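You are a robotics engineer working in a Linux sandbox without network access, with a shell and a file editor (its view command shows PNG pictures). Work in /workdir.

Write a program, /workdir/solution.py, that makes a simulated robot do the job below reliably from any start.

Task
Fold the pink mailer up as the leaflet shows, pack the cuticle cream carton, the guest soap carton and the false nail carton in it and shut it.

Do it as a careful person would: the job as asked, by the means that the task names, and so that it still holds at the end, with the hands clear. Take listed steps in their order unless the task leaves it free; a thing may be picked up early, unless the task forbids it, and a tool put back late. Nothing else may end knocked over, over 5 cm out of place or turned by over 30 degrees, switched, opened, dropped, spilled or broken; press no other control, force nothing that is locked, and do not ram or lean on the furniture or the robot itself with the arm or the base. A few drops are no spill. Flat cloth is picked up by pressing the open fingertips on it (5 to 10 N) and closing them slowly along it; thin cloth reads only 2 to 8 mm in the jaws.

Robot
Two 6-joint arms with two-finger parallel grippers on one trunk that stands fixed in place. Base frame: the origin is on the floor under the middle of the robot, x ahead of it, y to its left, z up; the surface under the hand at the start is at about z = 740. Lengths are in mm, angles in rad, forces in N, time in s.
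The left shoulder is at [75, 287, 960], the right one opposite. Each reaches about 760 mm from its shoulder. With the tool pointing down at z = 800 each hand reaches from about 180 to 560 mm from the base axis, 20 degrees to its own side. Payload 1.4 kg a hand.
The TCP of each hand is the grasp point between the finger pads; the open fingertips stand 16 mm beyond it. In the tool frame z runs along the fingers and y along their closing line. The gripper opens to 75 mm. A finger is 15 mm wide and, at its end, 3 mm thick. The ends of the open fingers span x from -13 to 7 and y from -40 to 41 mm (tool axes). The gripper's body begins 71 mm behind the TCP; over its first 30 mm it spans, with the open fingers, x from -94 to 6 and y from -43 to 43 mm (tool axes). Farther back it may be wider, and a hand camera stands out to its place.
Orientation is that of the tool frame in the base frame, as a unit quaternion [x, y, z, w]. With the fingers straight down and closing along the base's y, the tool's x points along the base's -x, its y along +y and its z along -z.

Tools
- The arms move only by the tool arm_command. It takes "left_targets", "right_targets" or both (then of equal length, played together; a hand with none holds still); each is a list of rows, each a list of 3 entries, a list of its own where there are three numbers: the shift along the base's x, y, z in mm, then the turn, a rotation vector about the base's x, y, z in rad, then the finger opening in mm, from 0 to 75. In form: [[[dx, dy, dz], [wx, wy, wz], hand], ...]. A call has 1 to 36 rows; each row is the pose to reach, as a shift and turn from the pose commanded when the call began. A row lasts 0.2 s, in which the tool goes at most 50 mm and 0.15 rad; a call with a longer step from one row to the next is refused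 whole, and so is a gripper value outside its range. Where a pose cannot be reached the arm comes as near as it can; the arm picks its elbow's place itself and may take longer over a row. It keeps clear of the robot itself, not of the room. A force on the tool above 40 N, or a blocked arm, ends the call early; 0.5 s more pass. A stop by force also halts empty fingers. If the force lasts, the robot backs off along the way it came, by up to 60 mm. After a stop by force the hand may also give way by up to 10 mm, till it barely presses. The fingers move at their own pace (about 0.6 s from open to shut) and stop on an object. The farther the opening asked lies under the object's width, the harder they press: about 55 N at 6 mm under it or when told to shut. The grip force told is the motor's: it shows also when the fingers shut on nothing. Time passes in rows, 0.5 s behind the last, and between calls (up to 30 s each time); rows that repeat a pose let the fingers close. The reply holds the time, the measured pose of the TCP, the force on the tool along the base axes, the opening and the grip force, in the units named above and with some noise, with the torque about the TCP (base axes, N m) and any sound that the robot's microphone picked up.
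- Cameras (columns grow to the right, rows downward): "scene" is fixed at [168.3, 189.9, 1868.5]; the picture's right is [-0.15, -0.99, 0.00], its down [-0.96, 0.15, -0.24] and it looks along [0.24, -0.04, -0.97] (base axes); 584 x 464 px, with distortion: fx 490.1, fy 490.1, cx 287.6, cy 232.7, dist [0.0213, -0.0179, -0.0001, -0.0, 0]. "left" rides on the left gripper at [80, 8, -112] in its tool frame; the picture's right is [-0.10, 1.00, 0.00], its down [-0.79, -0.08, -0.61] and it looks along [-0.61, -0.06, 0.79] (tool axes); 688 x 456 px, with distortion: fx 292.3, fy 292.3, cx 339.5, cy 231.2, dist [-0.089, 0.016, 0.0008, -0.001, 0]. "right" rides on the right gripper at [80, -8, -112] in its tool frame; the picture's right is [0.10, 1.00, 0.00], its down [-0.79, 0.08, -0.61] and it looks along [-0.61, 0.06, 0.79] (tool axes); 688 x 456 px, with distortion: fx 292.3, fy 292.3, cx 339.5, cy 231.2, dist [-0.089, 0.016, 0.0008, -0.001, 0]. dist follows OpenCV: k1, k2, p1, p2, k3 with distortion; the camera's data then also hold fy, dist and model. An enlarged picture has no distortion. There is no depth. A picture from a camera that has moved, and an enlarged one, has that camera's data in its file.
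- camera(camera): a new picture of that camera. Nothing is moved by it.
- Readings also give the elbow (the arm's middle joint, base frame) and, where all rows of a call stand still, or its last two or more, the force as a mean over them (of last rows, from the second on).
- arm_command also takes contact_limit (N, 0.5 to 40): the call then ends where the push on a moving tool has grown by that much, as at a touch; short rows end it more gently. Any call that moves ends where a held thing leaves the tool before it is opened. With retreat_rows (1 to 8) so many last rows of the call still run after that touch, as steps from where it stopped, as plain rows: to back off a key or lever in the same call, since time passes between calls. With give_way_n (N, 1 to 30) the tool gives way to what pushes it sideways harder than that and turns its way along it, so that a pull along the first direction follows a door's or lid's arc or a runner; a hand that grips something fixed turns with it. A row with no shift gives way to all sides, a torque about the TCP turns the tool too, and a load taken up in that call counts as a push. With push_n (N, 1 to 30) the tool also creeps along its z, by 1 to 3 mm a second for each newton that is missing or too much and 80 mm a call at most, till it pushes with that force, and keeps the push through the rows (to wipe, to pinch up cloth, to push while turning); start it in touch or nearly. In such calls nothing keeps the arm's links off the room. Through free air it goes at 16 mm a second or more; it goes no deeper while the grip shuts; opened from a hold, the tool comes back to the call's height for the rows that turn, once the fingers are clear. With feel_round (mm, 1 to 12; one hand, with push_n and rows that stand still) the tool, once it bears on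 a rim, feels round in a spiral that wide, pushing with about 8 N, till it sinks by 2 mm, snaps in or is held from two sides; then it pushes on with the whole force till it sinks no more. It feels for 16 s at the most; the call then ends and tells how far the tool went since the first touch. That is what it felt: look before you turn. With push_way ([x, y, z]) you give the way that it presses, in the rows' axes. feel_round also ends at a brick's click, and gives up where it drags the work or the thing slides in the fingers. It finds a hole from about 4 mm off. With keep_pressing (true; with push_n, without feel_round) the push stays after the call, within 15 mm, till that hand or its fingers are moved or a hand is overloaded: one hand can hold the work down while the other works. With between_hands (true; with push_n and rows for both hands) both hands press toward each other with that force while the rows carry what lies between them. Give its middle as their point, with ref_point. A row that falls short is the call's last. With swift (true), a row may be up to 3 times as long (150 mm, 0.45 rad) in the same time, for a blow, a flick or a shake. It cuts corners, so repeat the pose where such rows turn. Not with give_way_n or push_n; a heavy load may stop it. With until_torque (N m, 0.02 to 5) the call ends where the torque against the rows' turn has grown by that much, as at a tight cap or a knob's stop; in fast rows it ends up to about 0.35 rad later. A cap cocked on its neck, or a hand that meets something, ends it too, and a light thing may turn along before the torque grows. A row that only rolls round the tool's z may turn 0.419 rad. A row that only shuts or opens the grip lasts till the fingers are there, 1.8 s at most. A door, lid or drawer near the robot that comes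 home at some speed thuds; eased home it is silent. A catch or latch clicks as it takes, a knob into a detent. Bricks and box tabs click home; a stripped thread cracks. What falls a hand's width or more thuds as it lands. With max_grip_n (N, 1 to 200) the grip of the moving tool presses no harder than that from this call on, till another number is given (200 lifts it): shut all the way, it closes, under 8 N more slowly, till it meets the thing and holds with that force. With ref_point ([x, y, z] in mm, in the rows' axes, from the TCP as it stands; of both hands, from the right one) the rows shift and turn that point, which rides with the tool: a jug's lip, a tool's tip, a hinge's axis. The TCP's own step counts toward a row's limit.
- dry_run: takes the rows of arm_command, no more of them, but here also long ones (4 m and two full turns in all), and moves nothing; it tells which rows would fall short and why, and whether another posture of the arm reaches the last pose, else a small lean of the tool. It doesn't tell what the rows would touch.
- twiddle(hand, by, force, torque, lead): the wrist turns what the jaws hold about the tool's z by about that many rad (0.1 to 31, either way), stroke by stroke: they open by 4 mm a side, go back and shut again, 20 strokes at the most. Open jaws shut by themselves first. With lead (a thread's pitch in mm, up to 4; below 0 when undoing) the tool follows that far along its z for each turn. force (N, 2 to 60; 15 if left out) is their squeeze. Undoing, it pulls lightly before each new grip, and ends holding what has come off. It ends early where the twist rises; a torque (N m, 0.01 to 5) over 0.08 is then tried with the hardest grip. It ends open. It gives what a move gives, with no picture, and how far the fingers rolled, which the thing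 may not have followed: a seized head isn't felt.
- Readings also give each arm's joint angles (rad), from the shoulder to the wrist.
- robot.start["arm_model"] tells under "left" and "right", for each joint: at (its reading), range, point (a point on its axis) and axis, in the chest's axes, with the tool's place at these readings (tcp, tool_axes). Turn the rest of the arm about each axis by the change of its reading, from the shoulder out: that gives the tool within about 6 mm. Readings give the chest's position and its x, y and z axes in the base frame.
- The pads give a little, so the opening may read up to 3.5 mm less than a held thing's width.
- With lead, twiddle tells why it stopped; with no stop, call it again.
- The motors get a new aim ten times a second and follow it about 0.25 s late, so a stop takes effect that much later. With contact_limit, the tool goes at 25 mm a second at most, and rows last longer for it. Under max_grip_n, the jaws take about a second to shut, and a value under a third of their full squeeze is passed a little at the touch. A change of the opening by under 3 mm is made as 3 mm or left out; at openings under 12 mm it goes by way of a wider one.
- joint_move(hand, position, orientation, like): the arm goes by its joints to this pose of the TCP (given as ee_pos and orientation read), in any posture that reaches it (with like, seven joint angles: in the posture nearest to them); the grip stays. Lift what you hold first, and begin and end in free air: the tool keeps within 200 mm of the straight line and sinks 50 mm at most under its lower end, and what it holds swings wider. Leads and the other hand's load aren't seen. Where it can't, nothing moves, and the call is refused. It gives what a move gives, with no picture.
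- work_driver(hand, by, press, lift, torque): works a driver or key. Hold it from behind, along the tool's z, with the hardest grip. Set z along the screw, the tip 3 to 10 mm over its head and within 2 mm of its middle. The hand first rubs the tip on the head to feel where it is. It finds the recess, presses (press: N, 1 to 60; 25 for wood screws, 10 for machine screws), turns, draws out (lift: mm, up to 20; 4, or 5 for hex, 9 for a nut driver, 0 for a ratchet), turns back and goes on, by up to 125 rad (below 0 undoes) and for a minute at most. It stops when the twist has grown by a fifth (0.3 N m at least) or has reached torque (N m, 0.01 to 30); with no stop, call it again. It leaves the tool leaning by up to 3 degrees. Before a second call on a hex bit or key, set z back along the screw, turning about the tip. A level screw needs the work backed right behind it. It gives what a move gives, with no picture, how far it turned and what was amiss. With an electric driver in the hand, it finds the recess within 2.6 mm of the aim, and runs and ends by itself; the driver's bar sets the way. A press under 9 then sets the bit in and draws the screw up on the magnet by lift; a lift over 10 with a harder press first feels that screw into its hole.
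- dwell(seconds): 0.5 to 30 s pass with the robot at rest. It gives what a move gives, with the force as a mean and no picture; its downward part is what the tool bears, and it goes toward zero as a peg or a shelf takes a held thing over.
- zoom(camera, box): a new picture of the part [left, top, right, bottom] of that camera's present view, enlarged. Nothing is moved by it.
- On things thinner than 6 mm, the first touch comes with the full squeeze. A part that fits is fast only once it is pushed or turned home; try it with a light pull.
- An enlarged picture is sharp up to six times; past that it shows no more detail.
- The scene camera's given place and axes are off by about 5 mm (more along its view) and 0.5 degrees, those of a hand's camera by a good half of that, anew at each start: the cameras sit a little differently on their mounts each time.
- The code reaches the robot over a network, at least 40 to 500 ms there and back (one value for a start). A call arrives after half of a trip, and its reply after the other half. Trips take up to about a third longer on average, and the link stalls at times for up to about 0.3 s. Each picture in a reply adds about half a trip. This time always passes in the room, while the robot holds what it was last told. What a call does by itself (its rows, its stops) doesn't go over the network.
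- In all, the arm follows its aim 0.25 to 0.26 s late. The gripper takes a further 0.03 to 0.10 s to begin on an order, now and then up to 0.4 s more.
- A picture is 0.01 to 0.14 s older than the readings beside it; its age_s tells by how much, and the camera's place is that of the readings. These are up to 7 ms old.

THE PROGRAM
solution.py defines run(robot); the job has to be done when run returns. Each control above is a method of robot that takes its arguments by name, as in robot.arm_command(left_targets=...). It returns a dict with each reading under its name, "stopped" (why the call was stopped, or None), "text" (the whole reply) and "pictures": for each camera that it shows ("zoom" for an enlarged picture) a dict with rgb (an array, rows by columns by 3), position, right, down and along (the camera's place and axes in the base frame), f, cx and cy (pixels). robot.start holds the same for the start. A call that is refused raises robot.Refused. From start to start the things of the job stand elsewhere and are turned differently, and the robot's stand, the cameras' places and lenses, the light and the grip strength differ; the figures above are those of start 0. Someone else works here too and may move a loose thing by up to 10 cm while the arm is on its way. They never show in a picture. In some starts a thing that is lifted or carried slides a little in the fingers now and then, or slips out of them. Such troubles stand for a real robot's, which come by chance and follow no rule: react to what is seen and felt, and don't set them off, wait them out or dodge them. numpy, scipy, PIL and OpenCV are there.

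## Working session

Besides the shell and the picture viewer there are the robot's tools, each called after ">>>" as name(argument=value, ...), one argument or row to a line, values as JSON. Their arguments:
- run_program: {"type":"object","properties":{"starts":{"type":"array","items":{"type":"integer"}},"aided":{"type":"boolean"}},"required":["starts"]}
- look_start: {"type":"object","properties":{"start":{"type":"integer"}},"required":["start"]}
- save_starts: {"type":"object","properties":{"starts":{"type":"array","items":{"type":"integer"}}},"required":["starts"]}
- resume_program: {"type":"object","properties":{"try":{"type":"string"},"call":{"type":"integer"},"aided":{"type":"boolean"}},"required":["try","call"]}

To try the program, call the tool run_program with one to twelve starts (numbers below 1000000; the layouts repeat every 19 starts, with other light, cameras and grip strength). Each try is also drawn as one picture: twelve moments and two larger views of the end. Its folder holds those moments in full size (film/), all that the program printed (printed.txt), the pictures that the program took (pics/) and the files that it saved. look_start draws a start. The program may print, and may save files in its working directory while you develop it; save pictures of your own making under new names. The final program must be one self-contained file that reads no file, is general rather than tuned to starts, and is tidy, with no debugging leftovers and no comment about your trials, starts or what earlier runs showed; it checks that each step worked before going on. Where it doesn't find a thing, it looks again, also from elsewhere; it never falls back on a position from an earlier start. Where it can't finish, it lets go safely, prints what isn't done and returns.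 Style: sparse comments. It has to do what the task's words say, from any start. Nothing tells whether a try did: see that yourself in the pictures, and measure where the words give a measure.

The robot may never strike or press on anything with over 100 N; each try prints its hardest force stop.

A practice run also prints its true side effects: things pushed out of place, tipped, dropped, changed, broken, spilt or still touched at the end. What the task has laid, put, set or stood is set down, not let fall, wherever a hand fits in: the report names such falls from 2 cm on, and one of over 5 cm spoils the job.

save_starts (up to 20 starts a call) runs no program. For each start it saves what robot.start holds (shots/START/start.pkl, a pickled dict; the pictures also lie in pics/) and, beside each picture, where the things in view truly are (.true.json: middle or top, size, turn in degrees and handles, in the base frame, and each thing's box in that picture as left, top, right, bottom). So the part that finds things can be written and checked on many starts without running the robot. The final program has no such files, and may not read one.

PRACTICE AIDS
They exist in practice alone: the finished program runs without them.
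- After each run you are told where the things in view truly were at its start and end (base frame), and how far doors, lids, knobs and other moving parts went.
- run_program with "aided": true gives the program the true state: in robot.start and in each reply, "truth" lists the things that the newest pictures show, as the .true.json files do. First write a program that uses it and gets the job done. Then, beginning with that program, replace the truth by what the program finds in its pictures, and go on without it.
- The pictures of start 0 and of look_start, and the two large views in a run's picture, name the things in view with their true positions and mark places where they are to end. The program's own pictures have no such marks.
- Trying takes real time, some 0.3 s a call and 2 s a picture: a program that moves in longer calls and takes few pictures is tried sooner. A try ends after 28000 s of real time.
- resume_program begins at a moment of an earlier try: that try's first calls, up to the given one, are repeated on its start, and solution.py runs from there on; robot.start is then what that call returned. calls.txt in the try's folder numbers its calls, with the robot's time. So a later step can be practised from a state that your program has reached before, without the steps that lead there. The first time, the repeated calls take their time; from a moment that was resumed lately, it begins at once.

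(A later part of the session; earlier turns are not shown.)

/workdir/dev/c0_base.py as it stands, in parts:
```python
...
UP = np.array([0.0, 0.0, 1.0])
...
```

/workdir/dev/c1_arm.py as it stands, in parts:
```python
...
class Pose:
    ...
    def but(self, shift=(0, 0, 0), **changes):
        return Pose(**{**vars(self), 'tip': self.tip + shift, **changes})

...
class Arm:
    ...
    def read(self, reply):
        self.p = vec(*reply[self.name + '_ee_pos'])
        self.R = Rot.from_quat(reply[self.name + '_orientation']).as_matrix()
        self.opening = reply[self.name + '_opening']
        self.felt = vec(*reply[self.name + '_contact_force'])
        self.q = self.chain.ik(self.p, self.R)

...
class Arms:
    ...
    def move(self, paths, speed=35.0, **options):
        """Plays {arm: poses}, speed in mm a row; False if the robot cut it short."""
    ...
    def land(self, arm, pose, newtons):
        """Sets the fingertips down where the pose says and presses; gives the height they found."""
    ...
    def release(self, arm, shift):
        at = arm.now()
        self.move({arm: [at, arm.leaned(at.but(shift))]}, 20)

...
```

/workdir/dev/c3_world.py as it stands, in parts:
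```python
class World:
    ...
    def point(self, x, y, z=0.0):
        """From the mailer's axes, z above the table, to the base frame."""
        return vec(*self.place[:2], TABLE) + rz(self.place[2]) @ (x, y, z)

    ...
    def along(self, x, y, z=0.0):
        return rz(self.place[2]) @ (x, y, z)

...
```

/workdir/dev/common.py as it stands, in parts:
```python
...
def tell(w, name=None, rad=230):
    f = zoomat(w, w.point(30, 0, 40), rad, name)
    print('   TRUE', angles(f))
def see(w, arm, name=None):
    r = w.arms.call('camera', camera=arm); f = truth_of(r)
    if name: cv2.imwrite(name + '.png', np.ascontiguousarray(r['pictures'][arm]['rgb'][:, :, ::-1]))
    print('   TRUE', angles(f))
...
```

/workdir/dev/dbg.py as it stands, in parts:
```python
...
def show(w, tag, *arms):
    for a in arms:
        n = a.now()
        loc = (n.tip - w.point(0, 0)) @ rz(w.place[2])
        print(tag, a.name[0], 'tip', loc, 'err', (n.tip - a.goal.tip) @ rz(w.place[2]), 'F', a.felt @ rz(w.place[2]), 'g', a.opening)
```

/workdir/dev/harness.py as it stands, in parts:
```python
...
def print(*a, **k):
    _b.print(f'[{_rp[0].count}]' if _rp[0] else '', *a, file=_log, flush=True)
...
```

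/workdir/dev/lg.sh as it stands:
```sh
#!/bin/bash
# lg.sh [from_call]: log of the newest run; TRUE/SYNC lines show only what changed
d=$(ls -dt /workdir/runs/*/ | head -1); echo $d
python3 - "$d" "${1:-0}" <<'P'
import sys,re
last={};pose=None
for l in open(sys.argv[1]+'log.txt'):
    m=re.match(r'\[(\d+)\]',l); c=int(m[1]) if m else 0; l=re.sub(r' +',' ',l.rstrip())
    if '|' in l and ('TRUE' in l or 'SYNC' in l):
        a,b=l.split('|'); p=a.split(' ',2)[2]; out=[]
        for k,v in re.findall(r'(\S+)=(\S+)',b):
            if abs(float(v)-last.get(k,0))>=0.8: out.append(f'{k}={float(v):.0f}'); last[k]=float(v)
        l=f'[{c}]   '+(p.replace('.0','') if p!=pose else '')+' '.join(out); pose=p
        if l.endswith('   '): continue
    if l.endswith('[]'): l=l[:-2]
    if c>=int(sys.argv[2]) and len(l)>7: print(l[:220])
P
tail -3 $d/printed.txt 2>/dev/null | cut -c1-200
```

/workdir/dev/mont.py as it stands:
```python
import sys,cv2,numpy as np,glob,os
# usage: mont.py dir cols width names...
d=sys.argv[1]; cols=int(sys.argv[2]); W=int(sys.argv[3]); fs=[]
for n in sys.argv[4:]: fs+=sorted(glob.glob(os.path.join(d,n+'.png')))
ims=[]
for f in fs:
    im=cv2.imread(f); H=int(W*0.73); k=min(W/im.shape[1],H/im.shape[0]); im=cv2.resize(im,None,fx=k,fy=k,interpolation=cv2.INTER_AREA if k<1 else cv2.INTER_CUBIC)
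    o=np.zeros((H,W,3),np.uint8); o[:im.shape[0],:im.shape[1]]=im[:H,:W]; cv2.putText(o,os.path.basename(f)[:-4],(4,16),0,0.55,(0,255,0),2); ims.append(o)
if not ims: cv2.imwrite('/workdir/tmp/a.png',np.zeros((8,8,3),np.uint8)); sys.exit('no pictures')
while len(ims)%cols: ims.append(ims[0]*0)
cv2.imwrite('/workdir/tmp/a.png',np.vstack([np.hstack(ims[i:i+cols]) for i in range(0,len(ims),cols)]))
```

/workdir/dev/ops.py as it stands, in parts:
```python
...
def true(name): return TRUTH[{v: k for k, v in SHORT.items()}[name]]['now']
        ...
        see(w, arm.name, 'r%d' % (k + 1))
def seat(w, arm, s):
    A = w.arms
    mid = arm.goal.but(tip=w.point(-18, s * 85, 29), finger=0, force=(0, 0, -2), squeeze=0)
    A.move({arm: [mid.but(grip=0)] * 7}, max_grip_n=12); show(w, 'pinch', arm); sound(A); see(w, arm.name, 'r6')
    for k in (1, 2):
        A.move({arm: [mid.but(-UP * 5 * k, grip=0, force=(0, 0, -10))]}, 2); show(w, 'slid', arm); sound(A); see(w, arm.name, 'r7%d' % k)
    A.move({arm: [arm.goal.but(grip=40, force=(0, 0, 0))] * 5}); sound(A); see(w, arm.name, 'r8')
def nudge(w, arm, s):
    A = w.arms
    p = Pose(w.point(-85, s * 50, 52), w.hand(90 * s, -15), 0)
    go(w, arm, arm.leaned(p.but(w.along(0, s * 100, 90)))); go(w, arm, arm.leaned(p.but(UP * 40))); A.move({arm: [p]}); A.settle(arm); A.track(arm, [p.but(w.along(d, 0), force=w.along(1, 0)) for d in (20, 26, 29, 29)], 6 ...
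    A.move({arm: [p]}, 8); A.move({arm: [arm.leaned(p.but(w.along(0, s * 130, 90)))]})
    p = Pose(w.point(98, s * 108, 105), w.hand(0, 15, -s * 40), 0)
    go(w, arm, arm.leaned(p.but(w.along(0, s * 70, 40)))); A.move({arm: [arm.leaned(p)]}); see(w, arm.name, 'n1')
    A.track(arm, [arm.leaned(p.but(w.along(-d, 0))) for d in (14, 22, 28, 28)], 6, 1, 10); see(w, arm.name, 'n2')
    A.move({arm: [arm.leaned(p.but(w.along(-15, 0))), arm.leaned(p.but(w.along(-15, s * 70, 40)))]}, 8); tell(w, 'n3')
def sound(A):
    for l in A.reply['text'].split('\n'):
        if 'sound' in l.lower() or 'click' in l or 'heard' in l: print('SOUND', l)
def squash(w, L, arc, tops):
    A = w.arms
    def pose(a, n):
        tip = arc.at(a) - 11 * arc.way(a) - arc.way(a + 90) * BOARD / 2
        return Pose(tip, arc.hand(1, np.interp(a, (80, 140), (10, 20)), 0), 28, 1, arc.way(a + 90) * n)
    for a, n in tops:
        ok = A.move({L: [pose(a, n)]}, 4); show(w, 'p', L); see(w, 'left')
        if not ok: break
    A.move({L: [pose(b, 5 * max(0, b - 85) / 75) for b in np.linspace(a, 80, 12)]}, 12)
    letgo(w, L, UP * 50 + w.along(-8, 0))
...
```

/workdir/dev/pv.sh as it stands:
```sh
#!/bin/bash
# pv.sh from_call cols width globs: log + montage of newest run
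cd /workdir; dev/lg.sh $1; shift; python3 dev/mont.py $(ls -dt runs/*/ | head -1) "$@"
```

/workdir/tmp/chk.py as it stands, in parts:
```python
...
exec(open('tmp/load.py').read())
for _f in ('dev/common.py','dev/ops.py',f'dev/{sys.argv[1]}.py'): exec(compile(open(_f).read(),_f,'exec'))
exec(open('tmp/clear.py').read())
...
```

>>> resume_program(
  try="073_start0",
  call=323,
  aided=true,
)

```text
start 0: the program ran to its end; ended at 612 s after 87 calls; force stops 0; side effects: gift is still touched; gift left inner is still touched; picture: runs/074_start0/film.png
truly, at the start (base frame, mm): pink mailer middle [381.0, 204.0, 741.0], turned -89.0 degrees; cuticle cream carton middle [433.0, -132.0, 753.0], turned 134.0 degrees; pink mailer top [385.0, 204.0, 743.0], turned -89.0 degrees; guest soap carton middle [389.0, -173.0, 752.0], turned 134.0 degrees; false nail carton middle [344.0, -216.0, 752.0], turned 134.0 degrees; gift tray middle [389.0, -173.0, 746.0], turned 134.0 degrees; pink mailer right front ear middle [301.0, 95.0, 741.0], turned to -0.0 degrees (shut 90.0, open 0.0); pink mailer right inner wall middle [384.0, 15.0, 741.0], turned to -0.0 degrees (shut 90.0, open 0.0); pink mailer front wall middle [299.0, 202.0, 741.0], turned to 0.0 degrees (shut 90.0, open 0.0); pink mailer right outer wall middle [383.0, 84.0, 741.0], turned to -0.0 degrees (shut 90.0, open 0.0); pink mailer right wall top middle [383.0, 49.0, 741.0], turned to -0.0 degrees (shut 90.0, open 0.0); pink mailer right back ear middle [464.0, 97.0, 741.0], turned to 0.0 degrees (shut 90.0, open 0.0); pink mailer left front ear middle [298.0, 310.0, 741.0], turned to -0.0 degrees (shut 90.0, open 0.0); pink mailer back wall middle [464.0, 205.0, 741.0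], turned to -0.0 degrees (shut 90.0, open 0.0); pink mailer left outer wall middle [379.0, 324.0, 741.0], turned to -0.0 degrees (shut 90.0, open 0.0); pink mailer left wall top middle [379.0, 358.0, 741.0], turned to -0.0 degrees (shut 90.0, open 0.0)
truly, at the end (base frame, mm): pink mailer middle [362.0, 262.0, 741.0], turned -107.0 degrees; cuticle cream carton middle [433.0, -132.0, 753.0], turned 134.0 degrees; pink mailer top [366.0, 261.0, 743.0], turned -107.0 degrees; guest soap carton middle [389.0, -173.0, 752.0], turned 134.0 degrees; false nail carton middle [344.0, -216.0, 752.0], turned 134.0 degrees; pink mailer left front ear middle [361.0, 352.0, 771.0], turned to 89.4 degrees (shut 90.0, open 0.0); pink mailer left inner wall middle [383.0, 329.0, 778.0], turned to 74.2 degrees (shut 90.0, open 0.0); pink mailer left outer wall middle [389.0, 347.0, 773.0], turned to 88.4 degrees (shut 90.0, open 0.0); pink mailer left wall top middle [388.0, 345.0, 805.0], turned to 81.5 degrees (shut 90.0, open 0.0); pink mailer right outer wall middle [326.0, 148.0, 742.0], turned to 0.0 degrees (shut 90.0, open 0.0); pink mailer left back ear middle [415.0, 335.0, 771.0], turned to 89.4 degrees (shut 90.0, open 0.0); pink mailer right front ear middle [269.0, 184.0, 772.0], turned to -40.5 degrees (shut 90.0, open 0.0); pink mailer front wall middle [314.0, 277.0, 773.0], turned to 91.2 degrees (shut 90.0, open 0.0); pink mailer right back ear middle [395.0, 145.0, 772.0], turned to -42.5 degrees (shut 90.0, open 0.0); pink mailer right wall top middle [316.0, 114.0, 742.0], turned to -0.2 degrees (shut 90.0, open 0.0); pink mailer back wall middle [411.0, 247.0, 773.0], turned to 91.0 degrees (shut 90.0, open 0.0)
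truly, parts that move: pink mailer right front ear turns from 90 (shut) to 0 (open) degrees: -0 at the start, -40.5 to -0 on the way, -40.5 at the end; pink mailer right inner wall turns from 90 (shut) to 0 (open) degrees: -0 at the start, -0 to 0.2 on the way, 0.2 at the end; pink mailer front wall turns from 90 (shut) to 0 (open) degrees: 0 at the start, 0 to 95.4 on the way, 91.2 at the end; pink mailer right outer wall turns from 90 (shut) to 0 (open) degrees: -0 at the start, -0 to -0 on the way, 0 at the end; pink mailer right wall top turns from 90 (shut) to 0 (open) degrees: -0 at the start, -0.3 to -0 on the way, -0.2 at the end; pink mailer right back ear turns from 90 (shut) to 0 (open) degrees: 0 at the start, -42.6 to 0 on the way, -42.5 at the end; pink mailer left front ear turns from 90 (shut) to 0 (open) degrees: -0 at the start, -40.5 to 159.5 on the way, 89.4 at the end; pink mailer back wall turns from 90 (shut) to 0 (open) degrees: -0 at the start, -0 to 91.2 on the way, 91 at the end
```

```bash
cd /workdir && dev/pv.sh 323 4 345 'r?' 'r7?'
```

```text
/workdir/runs/074_start0/
[323] == upright
[334]   [362, 262, 741] yaw -17 tilt 0 back=81 front=93 bearL=87 fearL=87 bearR=-42 fearR=-40 wingR=1
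[339]   wingL=1
[344]   back=91
[348] == raise_left
[354] land 2.8516059999985828
[354] landed l tip [-23.7 151.6 4.7] err [-3.9 1.8 -3.2] F [ 0.8 -3.1 16.9] g 74.5
[355] shut l tip [-22.7 153.9 4. ] err [-2.9 4.1 -3.9] F [ 0.1 1.3 17.6] g 66.9
[356] peeled l tip [-22.1 151.4 2.9] err [-2.4 1.6 -5.9] F [-3.1 -1.1 25.1] g 63.1
[357]   innerL=17 topL=5
[359] shut l tip [-22.7 155.1 3.9] err [-2.9 5.3 -4. ] F [ 0.2 0.6 19.5] g 63.5
[360] peeled l tip [-21.9 152.5 3. ] err [-2.2 2.7 -6. ] F [ 0.4 3.2 12.6] g 59.7
[361]   innerL=31 topL=2
[364]   innerL=12
[365] == roll_left
[373] land 1.7410671019230222
[378] in l tip [-16.3 210.2 6.7] err [ 1.7 -3.9 0.2] F [ 1.3 4.5 -1.1] g 49.8
[379] raised l tip [-15.3 74.4 118.1] err [2.7 0.7 0.8] F [ 1.8 3.5 -0.2] g 19.4
[380]   fearL=89 innerL=22 topL=8
[381] over l tip [-17.5 35.6 69.6] err [0.5 0.4 0.4] F [-0.9 -0.3 3. ] g 15.2
[382]   bearL=89 innerL=35 outerL=89 topL=60
[385]   innerL=15 topL=26
[386] == lock2
[392]   bearL=87 fearL=88 outerL=41
[393] roll l tip [-20.8 63.6 86.8] err [-2.8 -1.6 -1. ] F [-1.1 6.8 0.3] g 45.6
[394]   bearL=90 fearL=90 innerL=20 outerL=90 topL=40
[395] roll l tip [-18.5 52.4 71.1] err [-0.5 -2.5 -0.7] F [2.5 3.7 0.6] g 42.6
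[396]   innerL=29 topL=62
[397] roll l tip [-17.9 55.1 52.6] err [ 0.1 -1.2 -0.2] F [1.3 4.8 3. ] g 32.7
[398]   front=91 innerL=57 topL=67
[399] roll l tip [-16.8 62. 36. ] err [ 1.2 -2.5 1.1] F [1.3 6. 3.3] g 25.1
[400]   innerL=66 topL=87
[401] roll l tip [-17.1 70.7 34.4] err [ 0.9 -4.9 3.6] F [-3.3 2.9 18.3] g 17.1
[402]   innerL=81 topL=84
[402] == seat_left
[403] pinch l tip [-17.8 81.9 32.2] err [ 0.2 -3.1 3.2] F [-2.8 -1.8 18.6] g 17.5
[404]   innerL=78 outerL=89 topL=87
[405] slid l tip [-15.3 80.8 26.5] err [ 2.7 -4.2 2.5] F [-2.6 0.6 23.6] g 18.6
[406]   innerL=80
[407] slid l tip [-14.6 80.4 21.4] err [ 3.4 -4.6 2.4] F [-2.6 -0.4 24.1] g 19.8
[408]   innerL=81 topL=85
[410]   innerL=74 topL=82
```

View /workdir/tmp/a.png

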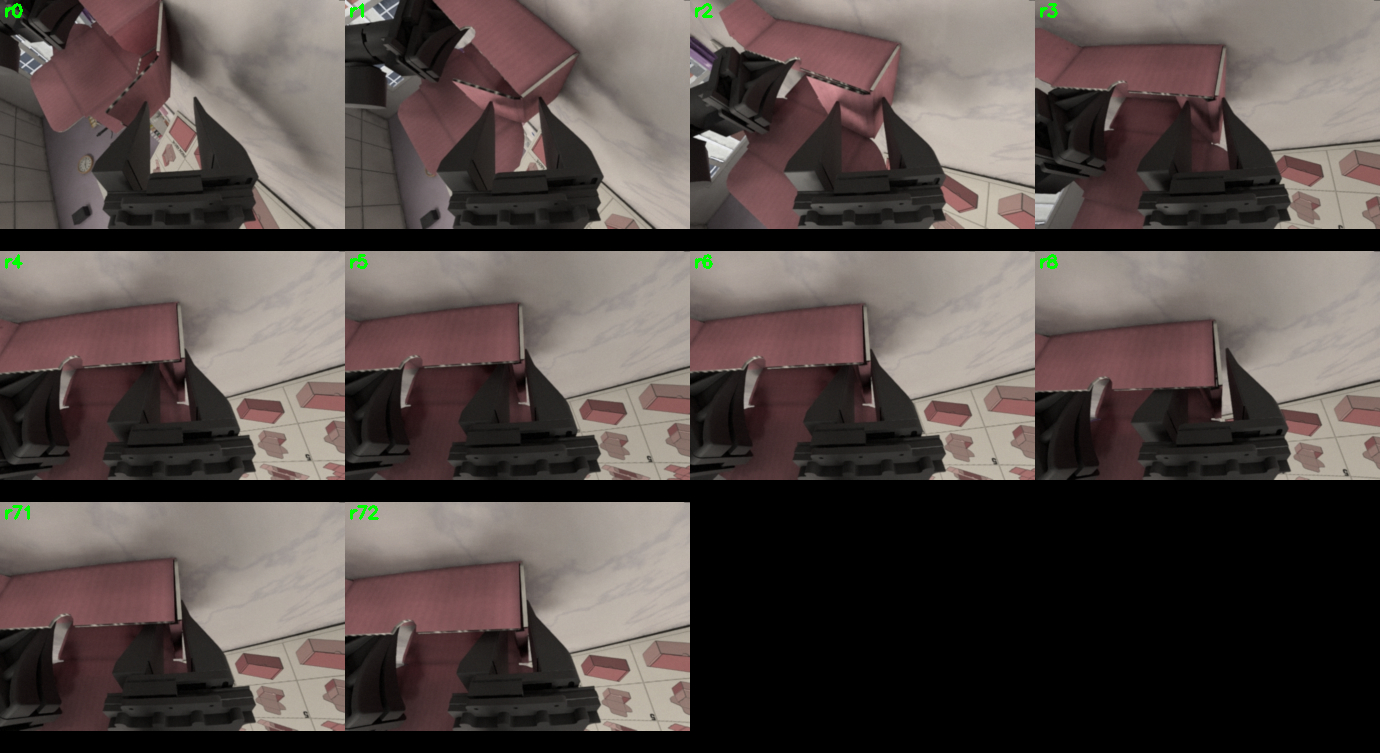

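```bash
cd /workdir; grep -n -i "sound\|click\|heard" runs/074_start0/calls.txt runs/074_start0/printed.txt | head; tail -5 runs/074_start0/calls.txt | cut -c1-300
```

```text
406 606.8 s camera
407 608.9 s arm_command
408 609.1 s camera
409 611.7 s arm_command
410 611.9 s camera
```

```bash
cd /workdir && python3 - <<'P'
s=open('dev/ops.py').read()
a=s.index('def seat('); b=s.index('def nudge(')
s=s[:a]+'''def seat(w, arm, s):
    A = w.arms
    mid = arm.goal.but(tip=w.point(-18, s * 82, 30), finger=0, force=(0, 0, 0), squeeze=0, grip=26)
    A.move({arm: [mid] * 2 + [mid.but(-UP * 14)]}, 4); show(w, 'low', arm); sound(A); see(w, arm.name, 'r6')
    for k, n in enumerate((15, 25, 40)):
        A.move({arm: [mid.but(w.along(0, s * 3, -14), grip=0)] * 7}, max_grip_n=n); show(w, 'pinch', arm); sound(A); see(w, arm.name, 'r7%d' % k)
        print(A.reply['text'][:100], A.reply.keys())
    A.move({arm: [arm.goal.but(grip=45, force=(0, 0, 0))] * 5}); sound(A); see(w, arm.name, 'r8')
    A.move({arm: [arm.goal.but(UP * 70)]}); sound(A); see(w, arm.name, 'r9')
'''+s[b:]
open('dev/ops.py','w').write(s)
P
dev/mk.sh e27 074 seat_left
```

```text
074_start0 402
```

>>> resume_program(
  try="074_start0",
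  call=402,
  aided=true,
)

```text
start 0: the program ran to its end; ended at 616 s after 12 calls; force stops 0; side effects: gift is still touched; picture: runs/075_start0/film.png
truly, at the start (base frame, mm): pink mailer middle [381.0, 204.0, 741.0], turned -89.0 degrees; cuticle cream carton middle [433.0, -132.0, 753.0], turned 134.0 degrees; pink mailer top [385.0, 204.0, 743.0], turned -89.0 degrees; guest soap carton middle [389.0, -173.0, 752.0], turned 134.0 degrees; false nail carton middle [344.0, -216.0, 752.0], turned 134.0 degrees; gift tray middle [389.0, -173.0, 746.0], turned 134.0 degrees; pink mailer right front ear middle [301.0, 95.0, 741.0], turned to -0.0 degrees (shut 90.0, open 0.0); pink mailer right inner wall middle [384.0, 15.0, 741.0], turned to -0.0 degrees (shut 90.0, open 0.0); pink mailer front wall middle [299.0, 202.0, 741.0], turned to 0.0 degrees (shut 90.0, open 0.0); pink mailer right outer wall middle [383.0, 84.0, 741.0], turned to -0.0 degrees (shut 90.0, open 0.0); pink mailer right wall top middle [383.0, 49.0, 741.0], turned to -0.0 degrees (shut 90.0, open 0.0); pink mailer right back ear middle [464.0, 97.0, 741.0], turned to 0.0 degrees (shut 90.0, open 0.0); pink mailer left front ear middle [298.0, 310.0, 741.0], turned to -0.0 degrees (shut 90.0, open 0.0); pink mailer back wall middle [464.0, 205.0, 741.0], turned to -0.0 degrees (shut 90.0, open 0.0); pink mailer left outer wall middle [379.0, 324.0, 741.0], turned to -0.0 degrees (shut 90.0, open 0.0); pink mailer left wall top middle [379.0, 358.0, 741.0], turned to -0.0 degrees (shut 90.0, open 0.0)
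truly, at the end (base frame, mm): pink mailer middle [362.0, 262.0, 741.0], turned -107.0 degrees; cuticle cream carton middle [433.0, -132.0, 753.0], turned 134.0 degrees; pink mailer top [366.0, 261.0, 743.0], turned -107.0 degrees; guest soap carton middle [389.0, -173.0, 752.0], turned 134.0 degrees; false nail carton middle [344.0, -216.0, 752.0], turned 134.0 degrees; pink mailer left wall top middle [388.0, 343.0, 806.0], turned to 69.3 degrees (shut 90.0, open 0.0); pink mailer right outer wall middle [326.0, 148.0, 742.0], turned to 0.0 degrees (shut 90.0, open 0.0); pink mailer right front ear middle [269.0, 184.0, 772.0], turned to -40.5 degrees (shut 90.0, open 0.0); pink mailer left inner wall middle [387.0, 340.0, 776.0], turned to 109.2 degrees (shut 90.0, open 0.0); pink mailer left front ear middle [361.0, 352.0, 771.0], turned to 89.5 degrees (shut 90.0, open 0.0); pink mailer left outer wall middle [389.0, 346.0, 773.0], turned to 89.9 degrees (shut 90.0, open 0.0); pink mailer left lid wing middle [441.0, 342.0, 854.0], turned to 0.9 degrees (shut 90.0, open 0.0); pink mailer front wall middle [314.0, 277.0, 773.0], turned to 91.2 degrees (shut 90.0, open 0.0); pink mailer right back ear middle [395.0, 145.0, 772.0], turned to -42.5 degrees (shut 90.0, open 0.0); pink mailer left back ear middle [415.0, 335.0, 771.0], turned to 89.5 degrees (shut 90.0, open 0.0); pink mailer right wall top middle [316.0, 114.0, 742.0], turned to -0.2 degrees (shut 90.0, open 0.0)
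truly, parts that move: pink mailer right front ear turns from 90 (shut) to 0 (open) degrees: -0 at the start, -40.5 to -0 on the way, -40.5 at the end; pink mailer right inner wall turns from 90 (shut) to 0 (open) degrees: -0 at the start, -0 to 0.2 on the way, 0.2 at the end; pink mailer front wall turns from 90 (shut) to 0 (open) degrees: 0 at the start, 0 to 92.7 on the way, 91.2 at the end; pink mailer right outer wall turns from 90 (shut) to 0 (open) degrees: -0 at the start, -0 to -0 on the way, 0 at the end; pink mailer right wall top turns from 90 (shut) to 0 (open) degrees: -0 at the start, -0.3 to -0 on the way, -0.2 at the end; pink mailer right back ear turns from 90 (shut) to 0 (open) degrees: 0 at the start, -42.6 to 0 on the way, -42.5 at the end; pink mailer left front ear turns from 90 (shut) to 0 (open) degrees: -0 at the start, -0 to 90.2 on the way, 89.5 at the end; pink mailer back wall turns from 90 (shut) to 0 (open) degrees: -0 at the start, -0 to 91.2 on the way, 90.9 at the end
```

```bash
cd /workdir && dev/pv.sh 402 3 400 'r7?' r9
```

```text
/workdir/runs/075_start0/
[402] == seat_left
[403] low l tip [-19.9 78. 16.1] err [-1.9 -4. 0.1] F [-0.5 -0.5 2.9] g 25.8
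[404]   [362, 262, 741] yaw -17 tilt 0 back=91 front=91 bearL=89 fearL=89 innerL=75 outerL=89 topL=88 bearR=-42 fearR=-40
[405] pinch l tip [-19.9 82.6 16.2] err [-1.9 -2.4 0.2] F [1.2 0.8 0.5] g 14.1
[406]   innerL=106 outerL=90 topL=70
[406] taken dict_keys(['stopped', 'text', 'taken', 'truth', 'pictures'])
[407] pinch l tip [-19.8 85.3 16.4] err [-1.8 0.3 0.4] F [ 1.4 -0.1 1.7] g 8.7
[408]   innerL=110 topL=70
[408] taken dict_keys(['stopped', 'text', 'taken', 'truth', 'pictures'])
[409] pinch l tip [-19.6 85.1 16.3] err [-1.6 0.1 0.3] F [ 0.3 -0.3 1.1] g 8.7
[410] taken dict_keys(['stopped', 'text', 'taken', 'truth', 'pictures'])
[412]   topL=69
[414]   wingL=1
```

View /workdir/tmp/a.png

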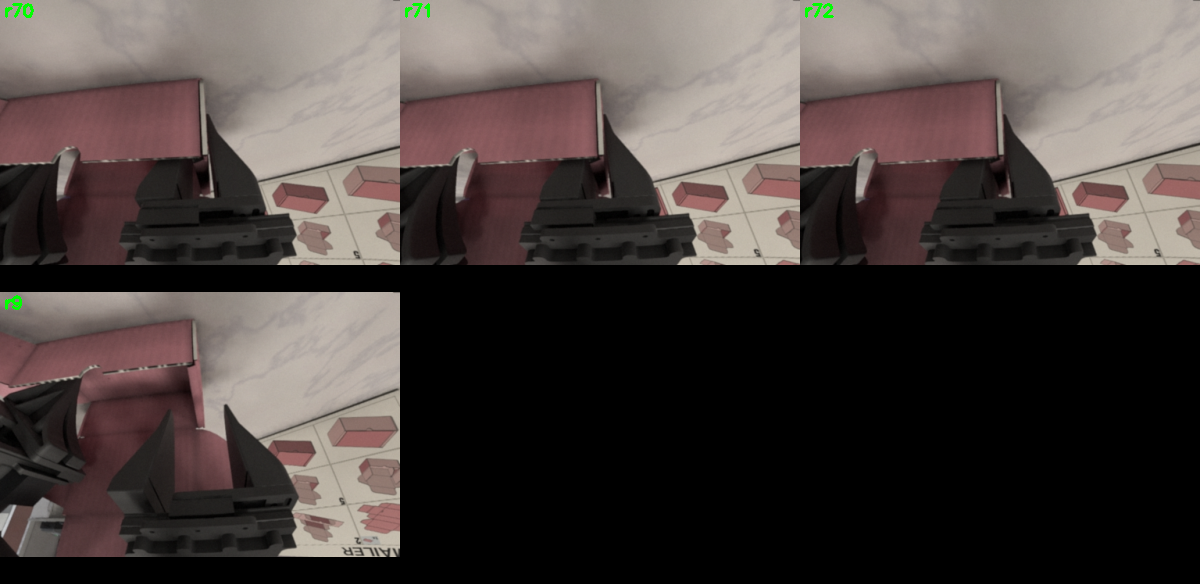

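```bash
cd /workdir; ls runs/075_start0; cat runs/075_start0/calls.txt | tail -13; python3 - <<'P'
import pickle
s=pickle.load(open('shots/0/start.pkl','rb'))
print(s.keys()); print(s['text'][:1500])
P
grep -l -i "click\|thud" runs/*/log.txt runs/*/printed.txt | head
```

```text
calls.txt
end.ck
film
film.png
log.txt
pics
printed.txt
r6.png
r70.png
r71.png
r72.png
r8.png
r9.png
seat_left.ck
solution.py
402 601.5 s camera
403 604.0 s arm_command
404 604.3 s camera
405 606.6 s arm_command
406 606.9 s camera
407 609.2 s arm_command
408 609.5 s camera
409 611.8 s arm_command
410 612.1 s camera
411 614.2 s arm_command
412 614.5 s camera
413 615.8 s arm_command
414 616.1 s camera
dict_keys(['stopped', 'text', 'time_s', 'left_ee_pos', 'left_orientation', 'left_contact_force', 'left_ft_torque', 'left_opening', 'left_grasp_force', 'left_joint angles', 'left_elbow', 'right_ee_pos', 'right_orientation', 'right_contact_force', 'right_ft_torque', 'right_opening', 'right_grasp_force', 'right_joint angles', 'right_elbow', 'chest position', 'chest axes', 'pictures', 'arm_model'])
time_s: 0.0
left_ee_pos: [256.3, 97.7, 1011.1]
left_orientation: [0.004, 1.0, -0.003, 0.004]
left_contact_force: [0.4, -0.6, -0.2]
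left_ft_torque: [0.02, -0.04, -0.01]
left_opening: 74.9
left_grasp_force: 0.0
left_joint angles: [0.7, 0.159, 0.0, 1.529, 1.447, 1.571, 0.693]
left_elbow: [107.1, 260.2, 1220.9]
right_ee_pos: [310.7, -124.3, 979.2]
right_orientation: [-0.004, 1.0, 0.004, 0.003]
right_contact_force: [-0.5, -0.2, 0.7]
right_ft_torque: [0.02, -0.03, -0.04]
right_opening: 74.9
right_grasp_force: 0.1
right_joint angles: [0.538, 0.265, 0.0, 1.525, 1.34, 1.566, 0.527]
right_elbow: [137.0, -254.0, 1214.9]
chest position: [0.1, -0.2, 960.1]
chest axes: [[1.0, -0.0004, 0.0], [0.0004, 1.0, 0.0], [0.0, 0.0, 1.0]]
```

```bash
cd /workdir && python3 - <<'P'
s=open('dev/ops.py').read()
a=s.index('def seat('); b=s.index('def nudge(')
s=s[:a]+'''def seat(w, arm, s):
    A = w.arms
    mid = arm.goal.but(tip=w.point(-18, s * 82, 30), finger=0, force=(0, 0, 0), squeeze=0, grip=26)
    A.move({arm: [mid] * 2 + [mid.but(-UP * 14)]}, 4); show(w, 'low', arm); sound(A); see(w, arm.name, 'r6')
    A.move({arm: [mid.but(w.along(0, s * 3, -14), grip=0)] * 7}, max_grip_n=22); show(w, 'pinch', arm); sound(A); see(w, arm.name, 'r70')
    A.move({arm: [arm.goal.but(-UP * 2, force=(0, 0, -14))]}); show(w, 'down', arm); sound(A); see(w, arm.name, 'r71')
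    A.move({arm: [arm.goal.but(-UP * 2, force=(0, 0, -20))]}); show(w, 'down', arm); sound(A); see(w, arm.name, 'r72')
    A.move({arm: [arm.goal.but(grip=35, force=(0, 0, 0))] * 5}); sound(A); see(w, arm.name, 'r8')
    A.move({arm: [arm.goal.but(UP * 75)]}); sound(A); see(w, arm.name, 'r9')
    on = arm.goal.but(tip=w.point(-8, s * 83, 68), grip=0)
    A.move({arm: [on.but(UP * 15)] * 3}); A.land(arm, on, 8); show(w, 'top', arm); sound(A); see(w, arm.name, 'r91')
    A.move({arm: [arm.goal.but(-UP * 2, force=(0, 0, -16))]}); show(w, 'top', arm); sound(A); see(w, arm.name, 'r92')
    A.release(arm, UP * 40); sound(A); see(w, arm.name, 'r93'); tell(w, 'r94', 80)
'''+s[b:]
a=s.index('def sound('); b=s.index('def squash(')
s=s[:a]+'''def sound(A):
    for l in A.reply['text'].split('\\n'):
        if not re.match('left_|right_|time_s|chest', l): print('SOUND', l)
'''+s[b:]
open('dev/ops.py','w').write(s)
P
dev/mk.sh e27 074 seat_left
```

```text
074_start0 402
```

>>> resume_program(
  try="074_start0",
  call=402,
  aided=true,
)

```text
start 0: the program ran to its end; ended at 633 s after 28 calls; force stops 0; side effects: gift is still touched; picture: runs/076_start0/film.png
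truly, at the start (base frame, mm): pink mailer middle [381.0, 204.0, 741.0], turned -89.0 degrees; cuticle cream carton middle [433.0, -132.0, 753.0], turned 134.0 degrees; pink mailer top [385.0, 204.0, 743.0], turned -89.0 degrees; guest soap carton middle [389.0, -173.0, 752.0], turned 134.0 degrees; false nail carton middle [344.0, -216.0, 752.0], turned 134.0 degrees; gift tray middle [389.0, -173.0, 746.0], turned 134.0 degrees; pink mailer right front ear middle [301.0, 95.0, 741.0], turned to -0.0 degrees (shut 90.0, open 0.0); pink mailer right inner wall middle [384.0, 15.0, 741.0], turned to -0.0 degrees (shut 90.0, open 0.0); pink mailer front wall middle [299.0, 202.0, 741.0], turned to 0.0 degrees (shut 90.0, open 0.0); pink mailer right outer wall middle [383.0, 84.0, 741.0], turned to -0.0 degrees (shut 90.0, open 0.0); pink mailer right wall top middle [383.0, 49.0, 741.0], turned to -0.0 degrees (shut 90.0, open 0.0); pink mailer right back ear middle [464.0, 97.0, 741.0], turned to 0.0 degrees (shut 90.0, open 0.0); pink mailer left front ear middle [298.0, 310.0, 741.0], turned to -0.0 degrees (shut 90.0, open 0.0); pink mailer back wall middle [464.0, 205.0, 741.0], turned to -0.0 degrees (shut 90.0, open 0.0); pink mailer left outer wall middle [379.0, 324.0, 741.0], turned to -0.0 degrees (shut 90.0, open 0.0); pink mailer left wall top middle [379.0, 358.0, 741.0], turned to -0.0 degrees (shut 90.0, open 0.0)
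truly, at the end (base frame, mm): pink mailer middle [362.0, 262.0, 741.0], turned -107.0 degrees; cuticle cream carton middle [433.0, -132.0, 753.0], turned 134.0 degrees; pink mailer top [366.0, 261.0, 743.0], turned -107.0 degrees; guest soap carton middle [389.0, -173.0, 752.0], turned 134.0 degrees; false nail carton middle [344.0, -216.0, 752.0], turned 134.0 degrees; pink mailer right outer wall middle [326.0, 148.0, 742.0], turned to 0.0 degrees (shut 90.0, open 0.0); pink mailer left wall top middle [388.0, 343.0, 804.0], turned to 94.8 degrees (shut 90.0, open 0.0); pink mailer right front ear middle [268.0, 185.0, 771.0], turned to -40.5 degrees (shut 90.0, open 0.0); pink mailer left lid wing middle [443.0, 342.0, 854.0], turned to 0.9 degrees (shut 90.0, open 0.0); pink mailer front wall middle [312.0, 278.0, 773.0], turned to 88.7 degrees (shut 90.0, open 0.0); pink mailer right back ear middle [396.0, 145.0, 771.0], turned to -42.5 degrees (shut 90.0, open 0.0); pink mailer right wall top middle [316.0, 114.0, 742.0], turned to -0.2 degrees (shut 90.0, open 0.0); pink mailer left inner wall middle [387.0, 340.0, 773.0], turned to 84.6 degrees (shut 90.0, open 0.0); pink mailer left outer wall middle [389.0, 347.0, 773.0], turned to 89.6 degrees (shut 90.0, open 0.0); pink mailer back wall middle [412.0, 247.0, 773.0], turned to 89.6 degrees (shut 90.0, open 0.0); pink mailer left front ear middle [359.0, 352.0, 772.0], turned to 89.4 degrees (shut 90.0, open 0.0)
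truly, parts that move: pink mailer right front ear turns from 90 (shut) to 0 (open) degrees: -0 at the start, -40.5 to -0 on the way, -40.5 at the end; pink mailer right inner wall turns from 90 (shut) to 0 (open) degrees: -0 at the start, -0 to -0 on the way, -0 at the end; pink mailer front wall turns from 90 (shut) to 0 (open) degrees: 0 at the start, 0 to 91.2 on the way, 88.7 at the end; pink mailer right outer wall turns from 90 (shut) to 0 (open) degrees: -0 at the start, -0 to -0 on the way, 0 at the end; pink mailer right wall top turns from 90 (shut) to 0 (open) degrees: -0 at the start, -0.2 to -0 on the way, -0.2 at the end; pink mailer right back ear turns from 90 (shut) to 0 (open) degrees: 0 at the start, -42.5 to 0 on the way, -42.5 at the end; pink mailer left front ear turns from 90 (shut) to 0 (open) degrees: -0 at the start, -0 to 89.8 on the way, 89.4 at the end; pink mailer back wall turns from 90 (shut) to 0 (open) degrees: -0 at the start, -0 to 91 on the way, 89.6 at the end
```

```bash
cd /workdir && dev/pv.sh 402 2 500 r93 r94
```

```text
/workdir/runs/076_start0/
[402] == seat_left
[403] low l tip [-19.7 78. 15.9] err [-1.7 -4. -0.1] F [-0.4 0.4 3. ] g 25.8
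[403] SOUND left joints allow a turn about the tool's z of: [1.571, -2.618]
[404]   [362, 262, 741] yaw -17 tilt 0 back=91 front=91 fearL=89 innerL=75 wingL=1 outerL=89 topL=88 bearR=-42 fearR=-40
[405] pinch l tip [-20. 85.2 16.4] err [-2. 0.2 0.4] F [1.9 0.8 3.5] g 8.7
[405] SOUND left joints allow a turn about the tool's z of: [1.571, -2.618]
[406]   innerL=110 outerL=90 topL=70
[407] down l tip [-18.8 84.6 14.9] err [-0.8 -0.4 0.9] F [-4.6 -0. 24.2] g 9.1
[407] SOUND left joints allow a turn about the tool's z of: [1.571, -2.618]
[407] SOUND heard: click
[408]   innerL=100 topL=80
[409] down l tip [-21.1 84.6 12. ] err [-3.1 -0.4 -0. ] F [-2.9 -1.4 27.2] g 9.1
[409] SOUND left joints allow a turn about the tool's z of: [1.571, -2.618]
[410]   innerL=98 topL=82
[411] SOUND left joints allow a turn about the tool's z of: [1.571, -2.618]
[412]   front=89 innerL=97 wingR=1
[413] SOUND left joints allow a turn about the tool's z of: [1.571, -2.618]
[423] top l tip [-9.7 81.6 68. ] err [-1.7 -0.9 -0.7] F [-2.4 -0.7 1.6] g 0.0
[423] SOUND left joints allow a turn about the tool's z of: [1.571, -2.618]
[424]   back=90
[425] top l tip [-10. 82.6 67. ] err [-2. 0.1 0.2] F [ 0.3 0.5 21. ] g 0.0
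[425] SOUND left joints allow a turn about the tool's z of: [1.571, -2.618]
[426]   innerL=84 topL=95
[427] SOUND left joints allow a turn about the tool's z of: [1.571, -2.618]
```

```bash
cd /workdir
ls shots/0 shots/0/pics; python3 - <<'P'
import json,glob,numpy as np
for n in range(19):
    T={}
    for f in glob.glob(f'shots/{n}/pics/*.true.json'):
        d=json.load(open(f)); d=d if isinstance(d,list) else d.get('things',d)
        for t in d:
            if 'centre' in t: T[t['name']]=t
    g=lambda k:[(*map(int,t['centre'][:2]),int(t['yaw'])) for m,t in T.items() if m.startswith(k) and m.count(' ')<=(2 if k!='pink' else 1)]
    print(n,g('pink'),g('gift'),g('cuti'),g('guest'),g('false'),[ (m,*map(int,t['centre'][:2])) for m,t in T.items() if not m.startswith(('pink','gift','cuti','guest','false'))])
P
```

```text
shots/0:
pics
start.pkl

shots/0/pics:
000_left.json
000_left.png
000_left.true.json
000_right.json
000_right.png
000_right.true.json
000_scene.json
000_scene.png
000_scene.true.json
0 [(381, 204, -89)] [(389, -173, 134)] [(433, -132, 134)] [(389, -173, 134)] [(344, -216, 134)] []
1 [(401, 115, -65)] [(359, -290, 120)] [(411, -260, 120)] [(359, -290, 120)] [(305, -320, 120)] []
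2 [(436, 195, -128)] [] [(444, -216, -91)] [(504, -217, -91)] [(566, -218, -91)] [('folded purple t-shirt', 512, -558)]
3 [(420, 247, -68)] [] [(464, -187, -30)] [(494, -135, -30)] [(524, -81, -30)] [('folded purple t-shirt', 512, -458)]
4 [(378, 148, -47)] [(430, -250, -9)] [(421, -310, -9)] [(430, -250, -9)] [(440, -189, -9)] []
5 [(423, 272, -80)] [] [(436, -146, -80)] [(495, -135, -80)] [(556, -124, -80)] [('folded purple t-shirt', 462, -458)]
6 [(379, 259, -62)] [] [(352, -106, -114)] [(407, -130, -114)] [(463, -155, -114)] [('folded purple t-shirt', 412, -458)]
7 [(463, 207, -104)] [(395, -136, -79)] [(336, -147, -79)] [(395, -136, -79)] [(456, -124, -79)] []
8 [(336, 212, -100)] [(309, -131, -97)] [(249, -123, -97)] [(309, -131, -97)] [(370, -139, -97)] []
9 [(278, 152, -94)] [(391, -160, 88)] [(451, -162, 88)] [(391, -160, 88)] [(329, -158, 88)] []
10 [(415, 318, -101)] [] [(513, -167, 19)] [(493, -111, 19)] [(473, -52, 19)] [('folded purple t-shirt', 462, -458)]
11 [(369, 80, -63)] [(406, -294, -79)] [(347, -306, -79)] [(406, -294, -79)] [(467, -282, -79)] []
12 [(391, 178, -92)] [] [(335, -192, -124)] [(385, -225, -124)] [(437, -260, -124)] [('folded purple t-shirt', 462, -558)]
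13 [(387, 356, -20)] [(370, -112, -99)] [(310, -102, -99)] [(370, -112, -99)] [(431, -122, -99)] []
14 [(307, 283, -99)] [(336, -128, -46)] [(293, -170, -46)] [(336, -128, -46)] [(381, -85, -46)] []
15 [(390, 280, -74)] [] [(486, -141, 90)] [(426, -141, 90)] [(364, -140, 90)] [('folded purple t-shirt', 456, -462)]
16 [(344, 99, -61)] [(384, -253, 60)] [(436, -283, 60)] [(384, -253, 60)] [(330, -221, 60)] []
17 [(337, 390, 131)] [(362, -58, -104)] [(304, -43, -104)] [(362, -58, -104)] [(422, -73, -104)] []
18 [(365, 193, -61)] [(304, -81, 92)] [(364, -79, 92)] [(304, -81, 92)] [(242, -83, 92)] []
```

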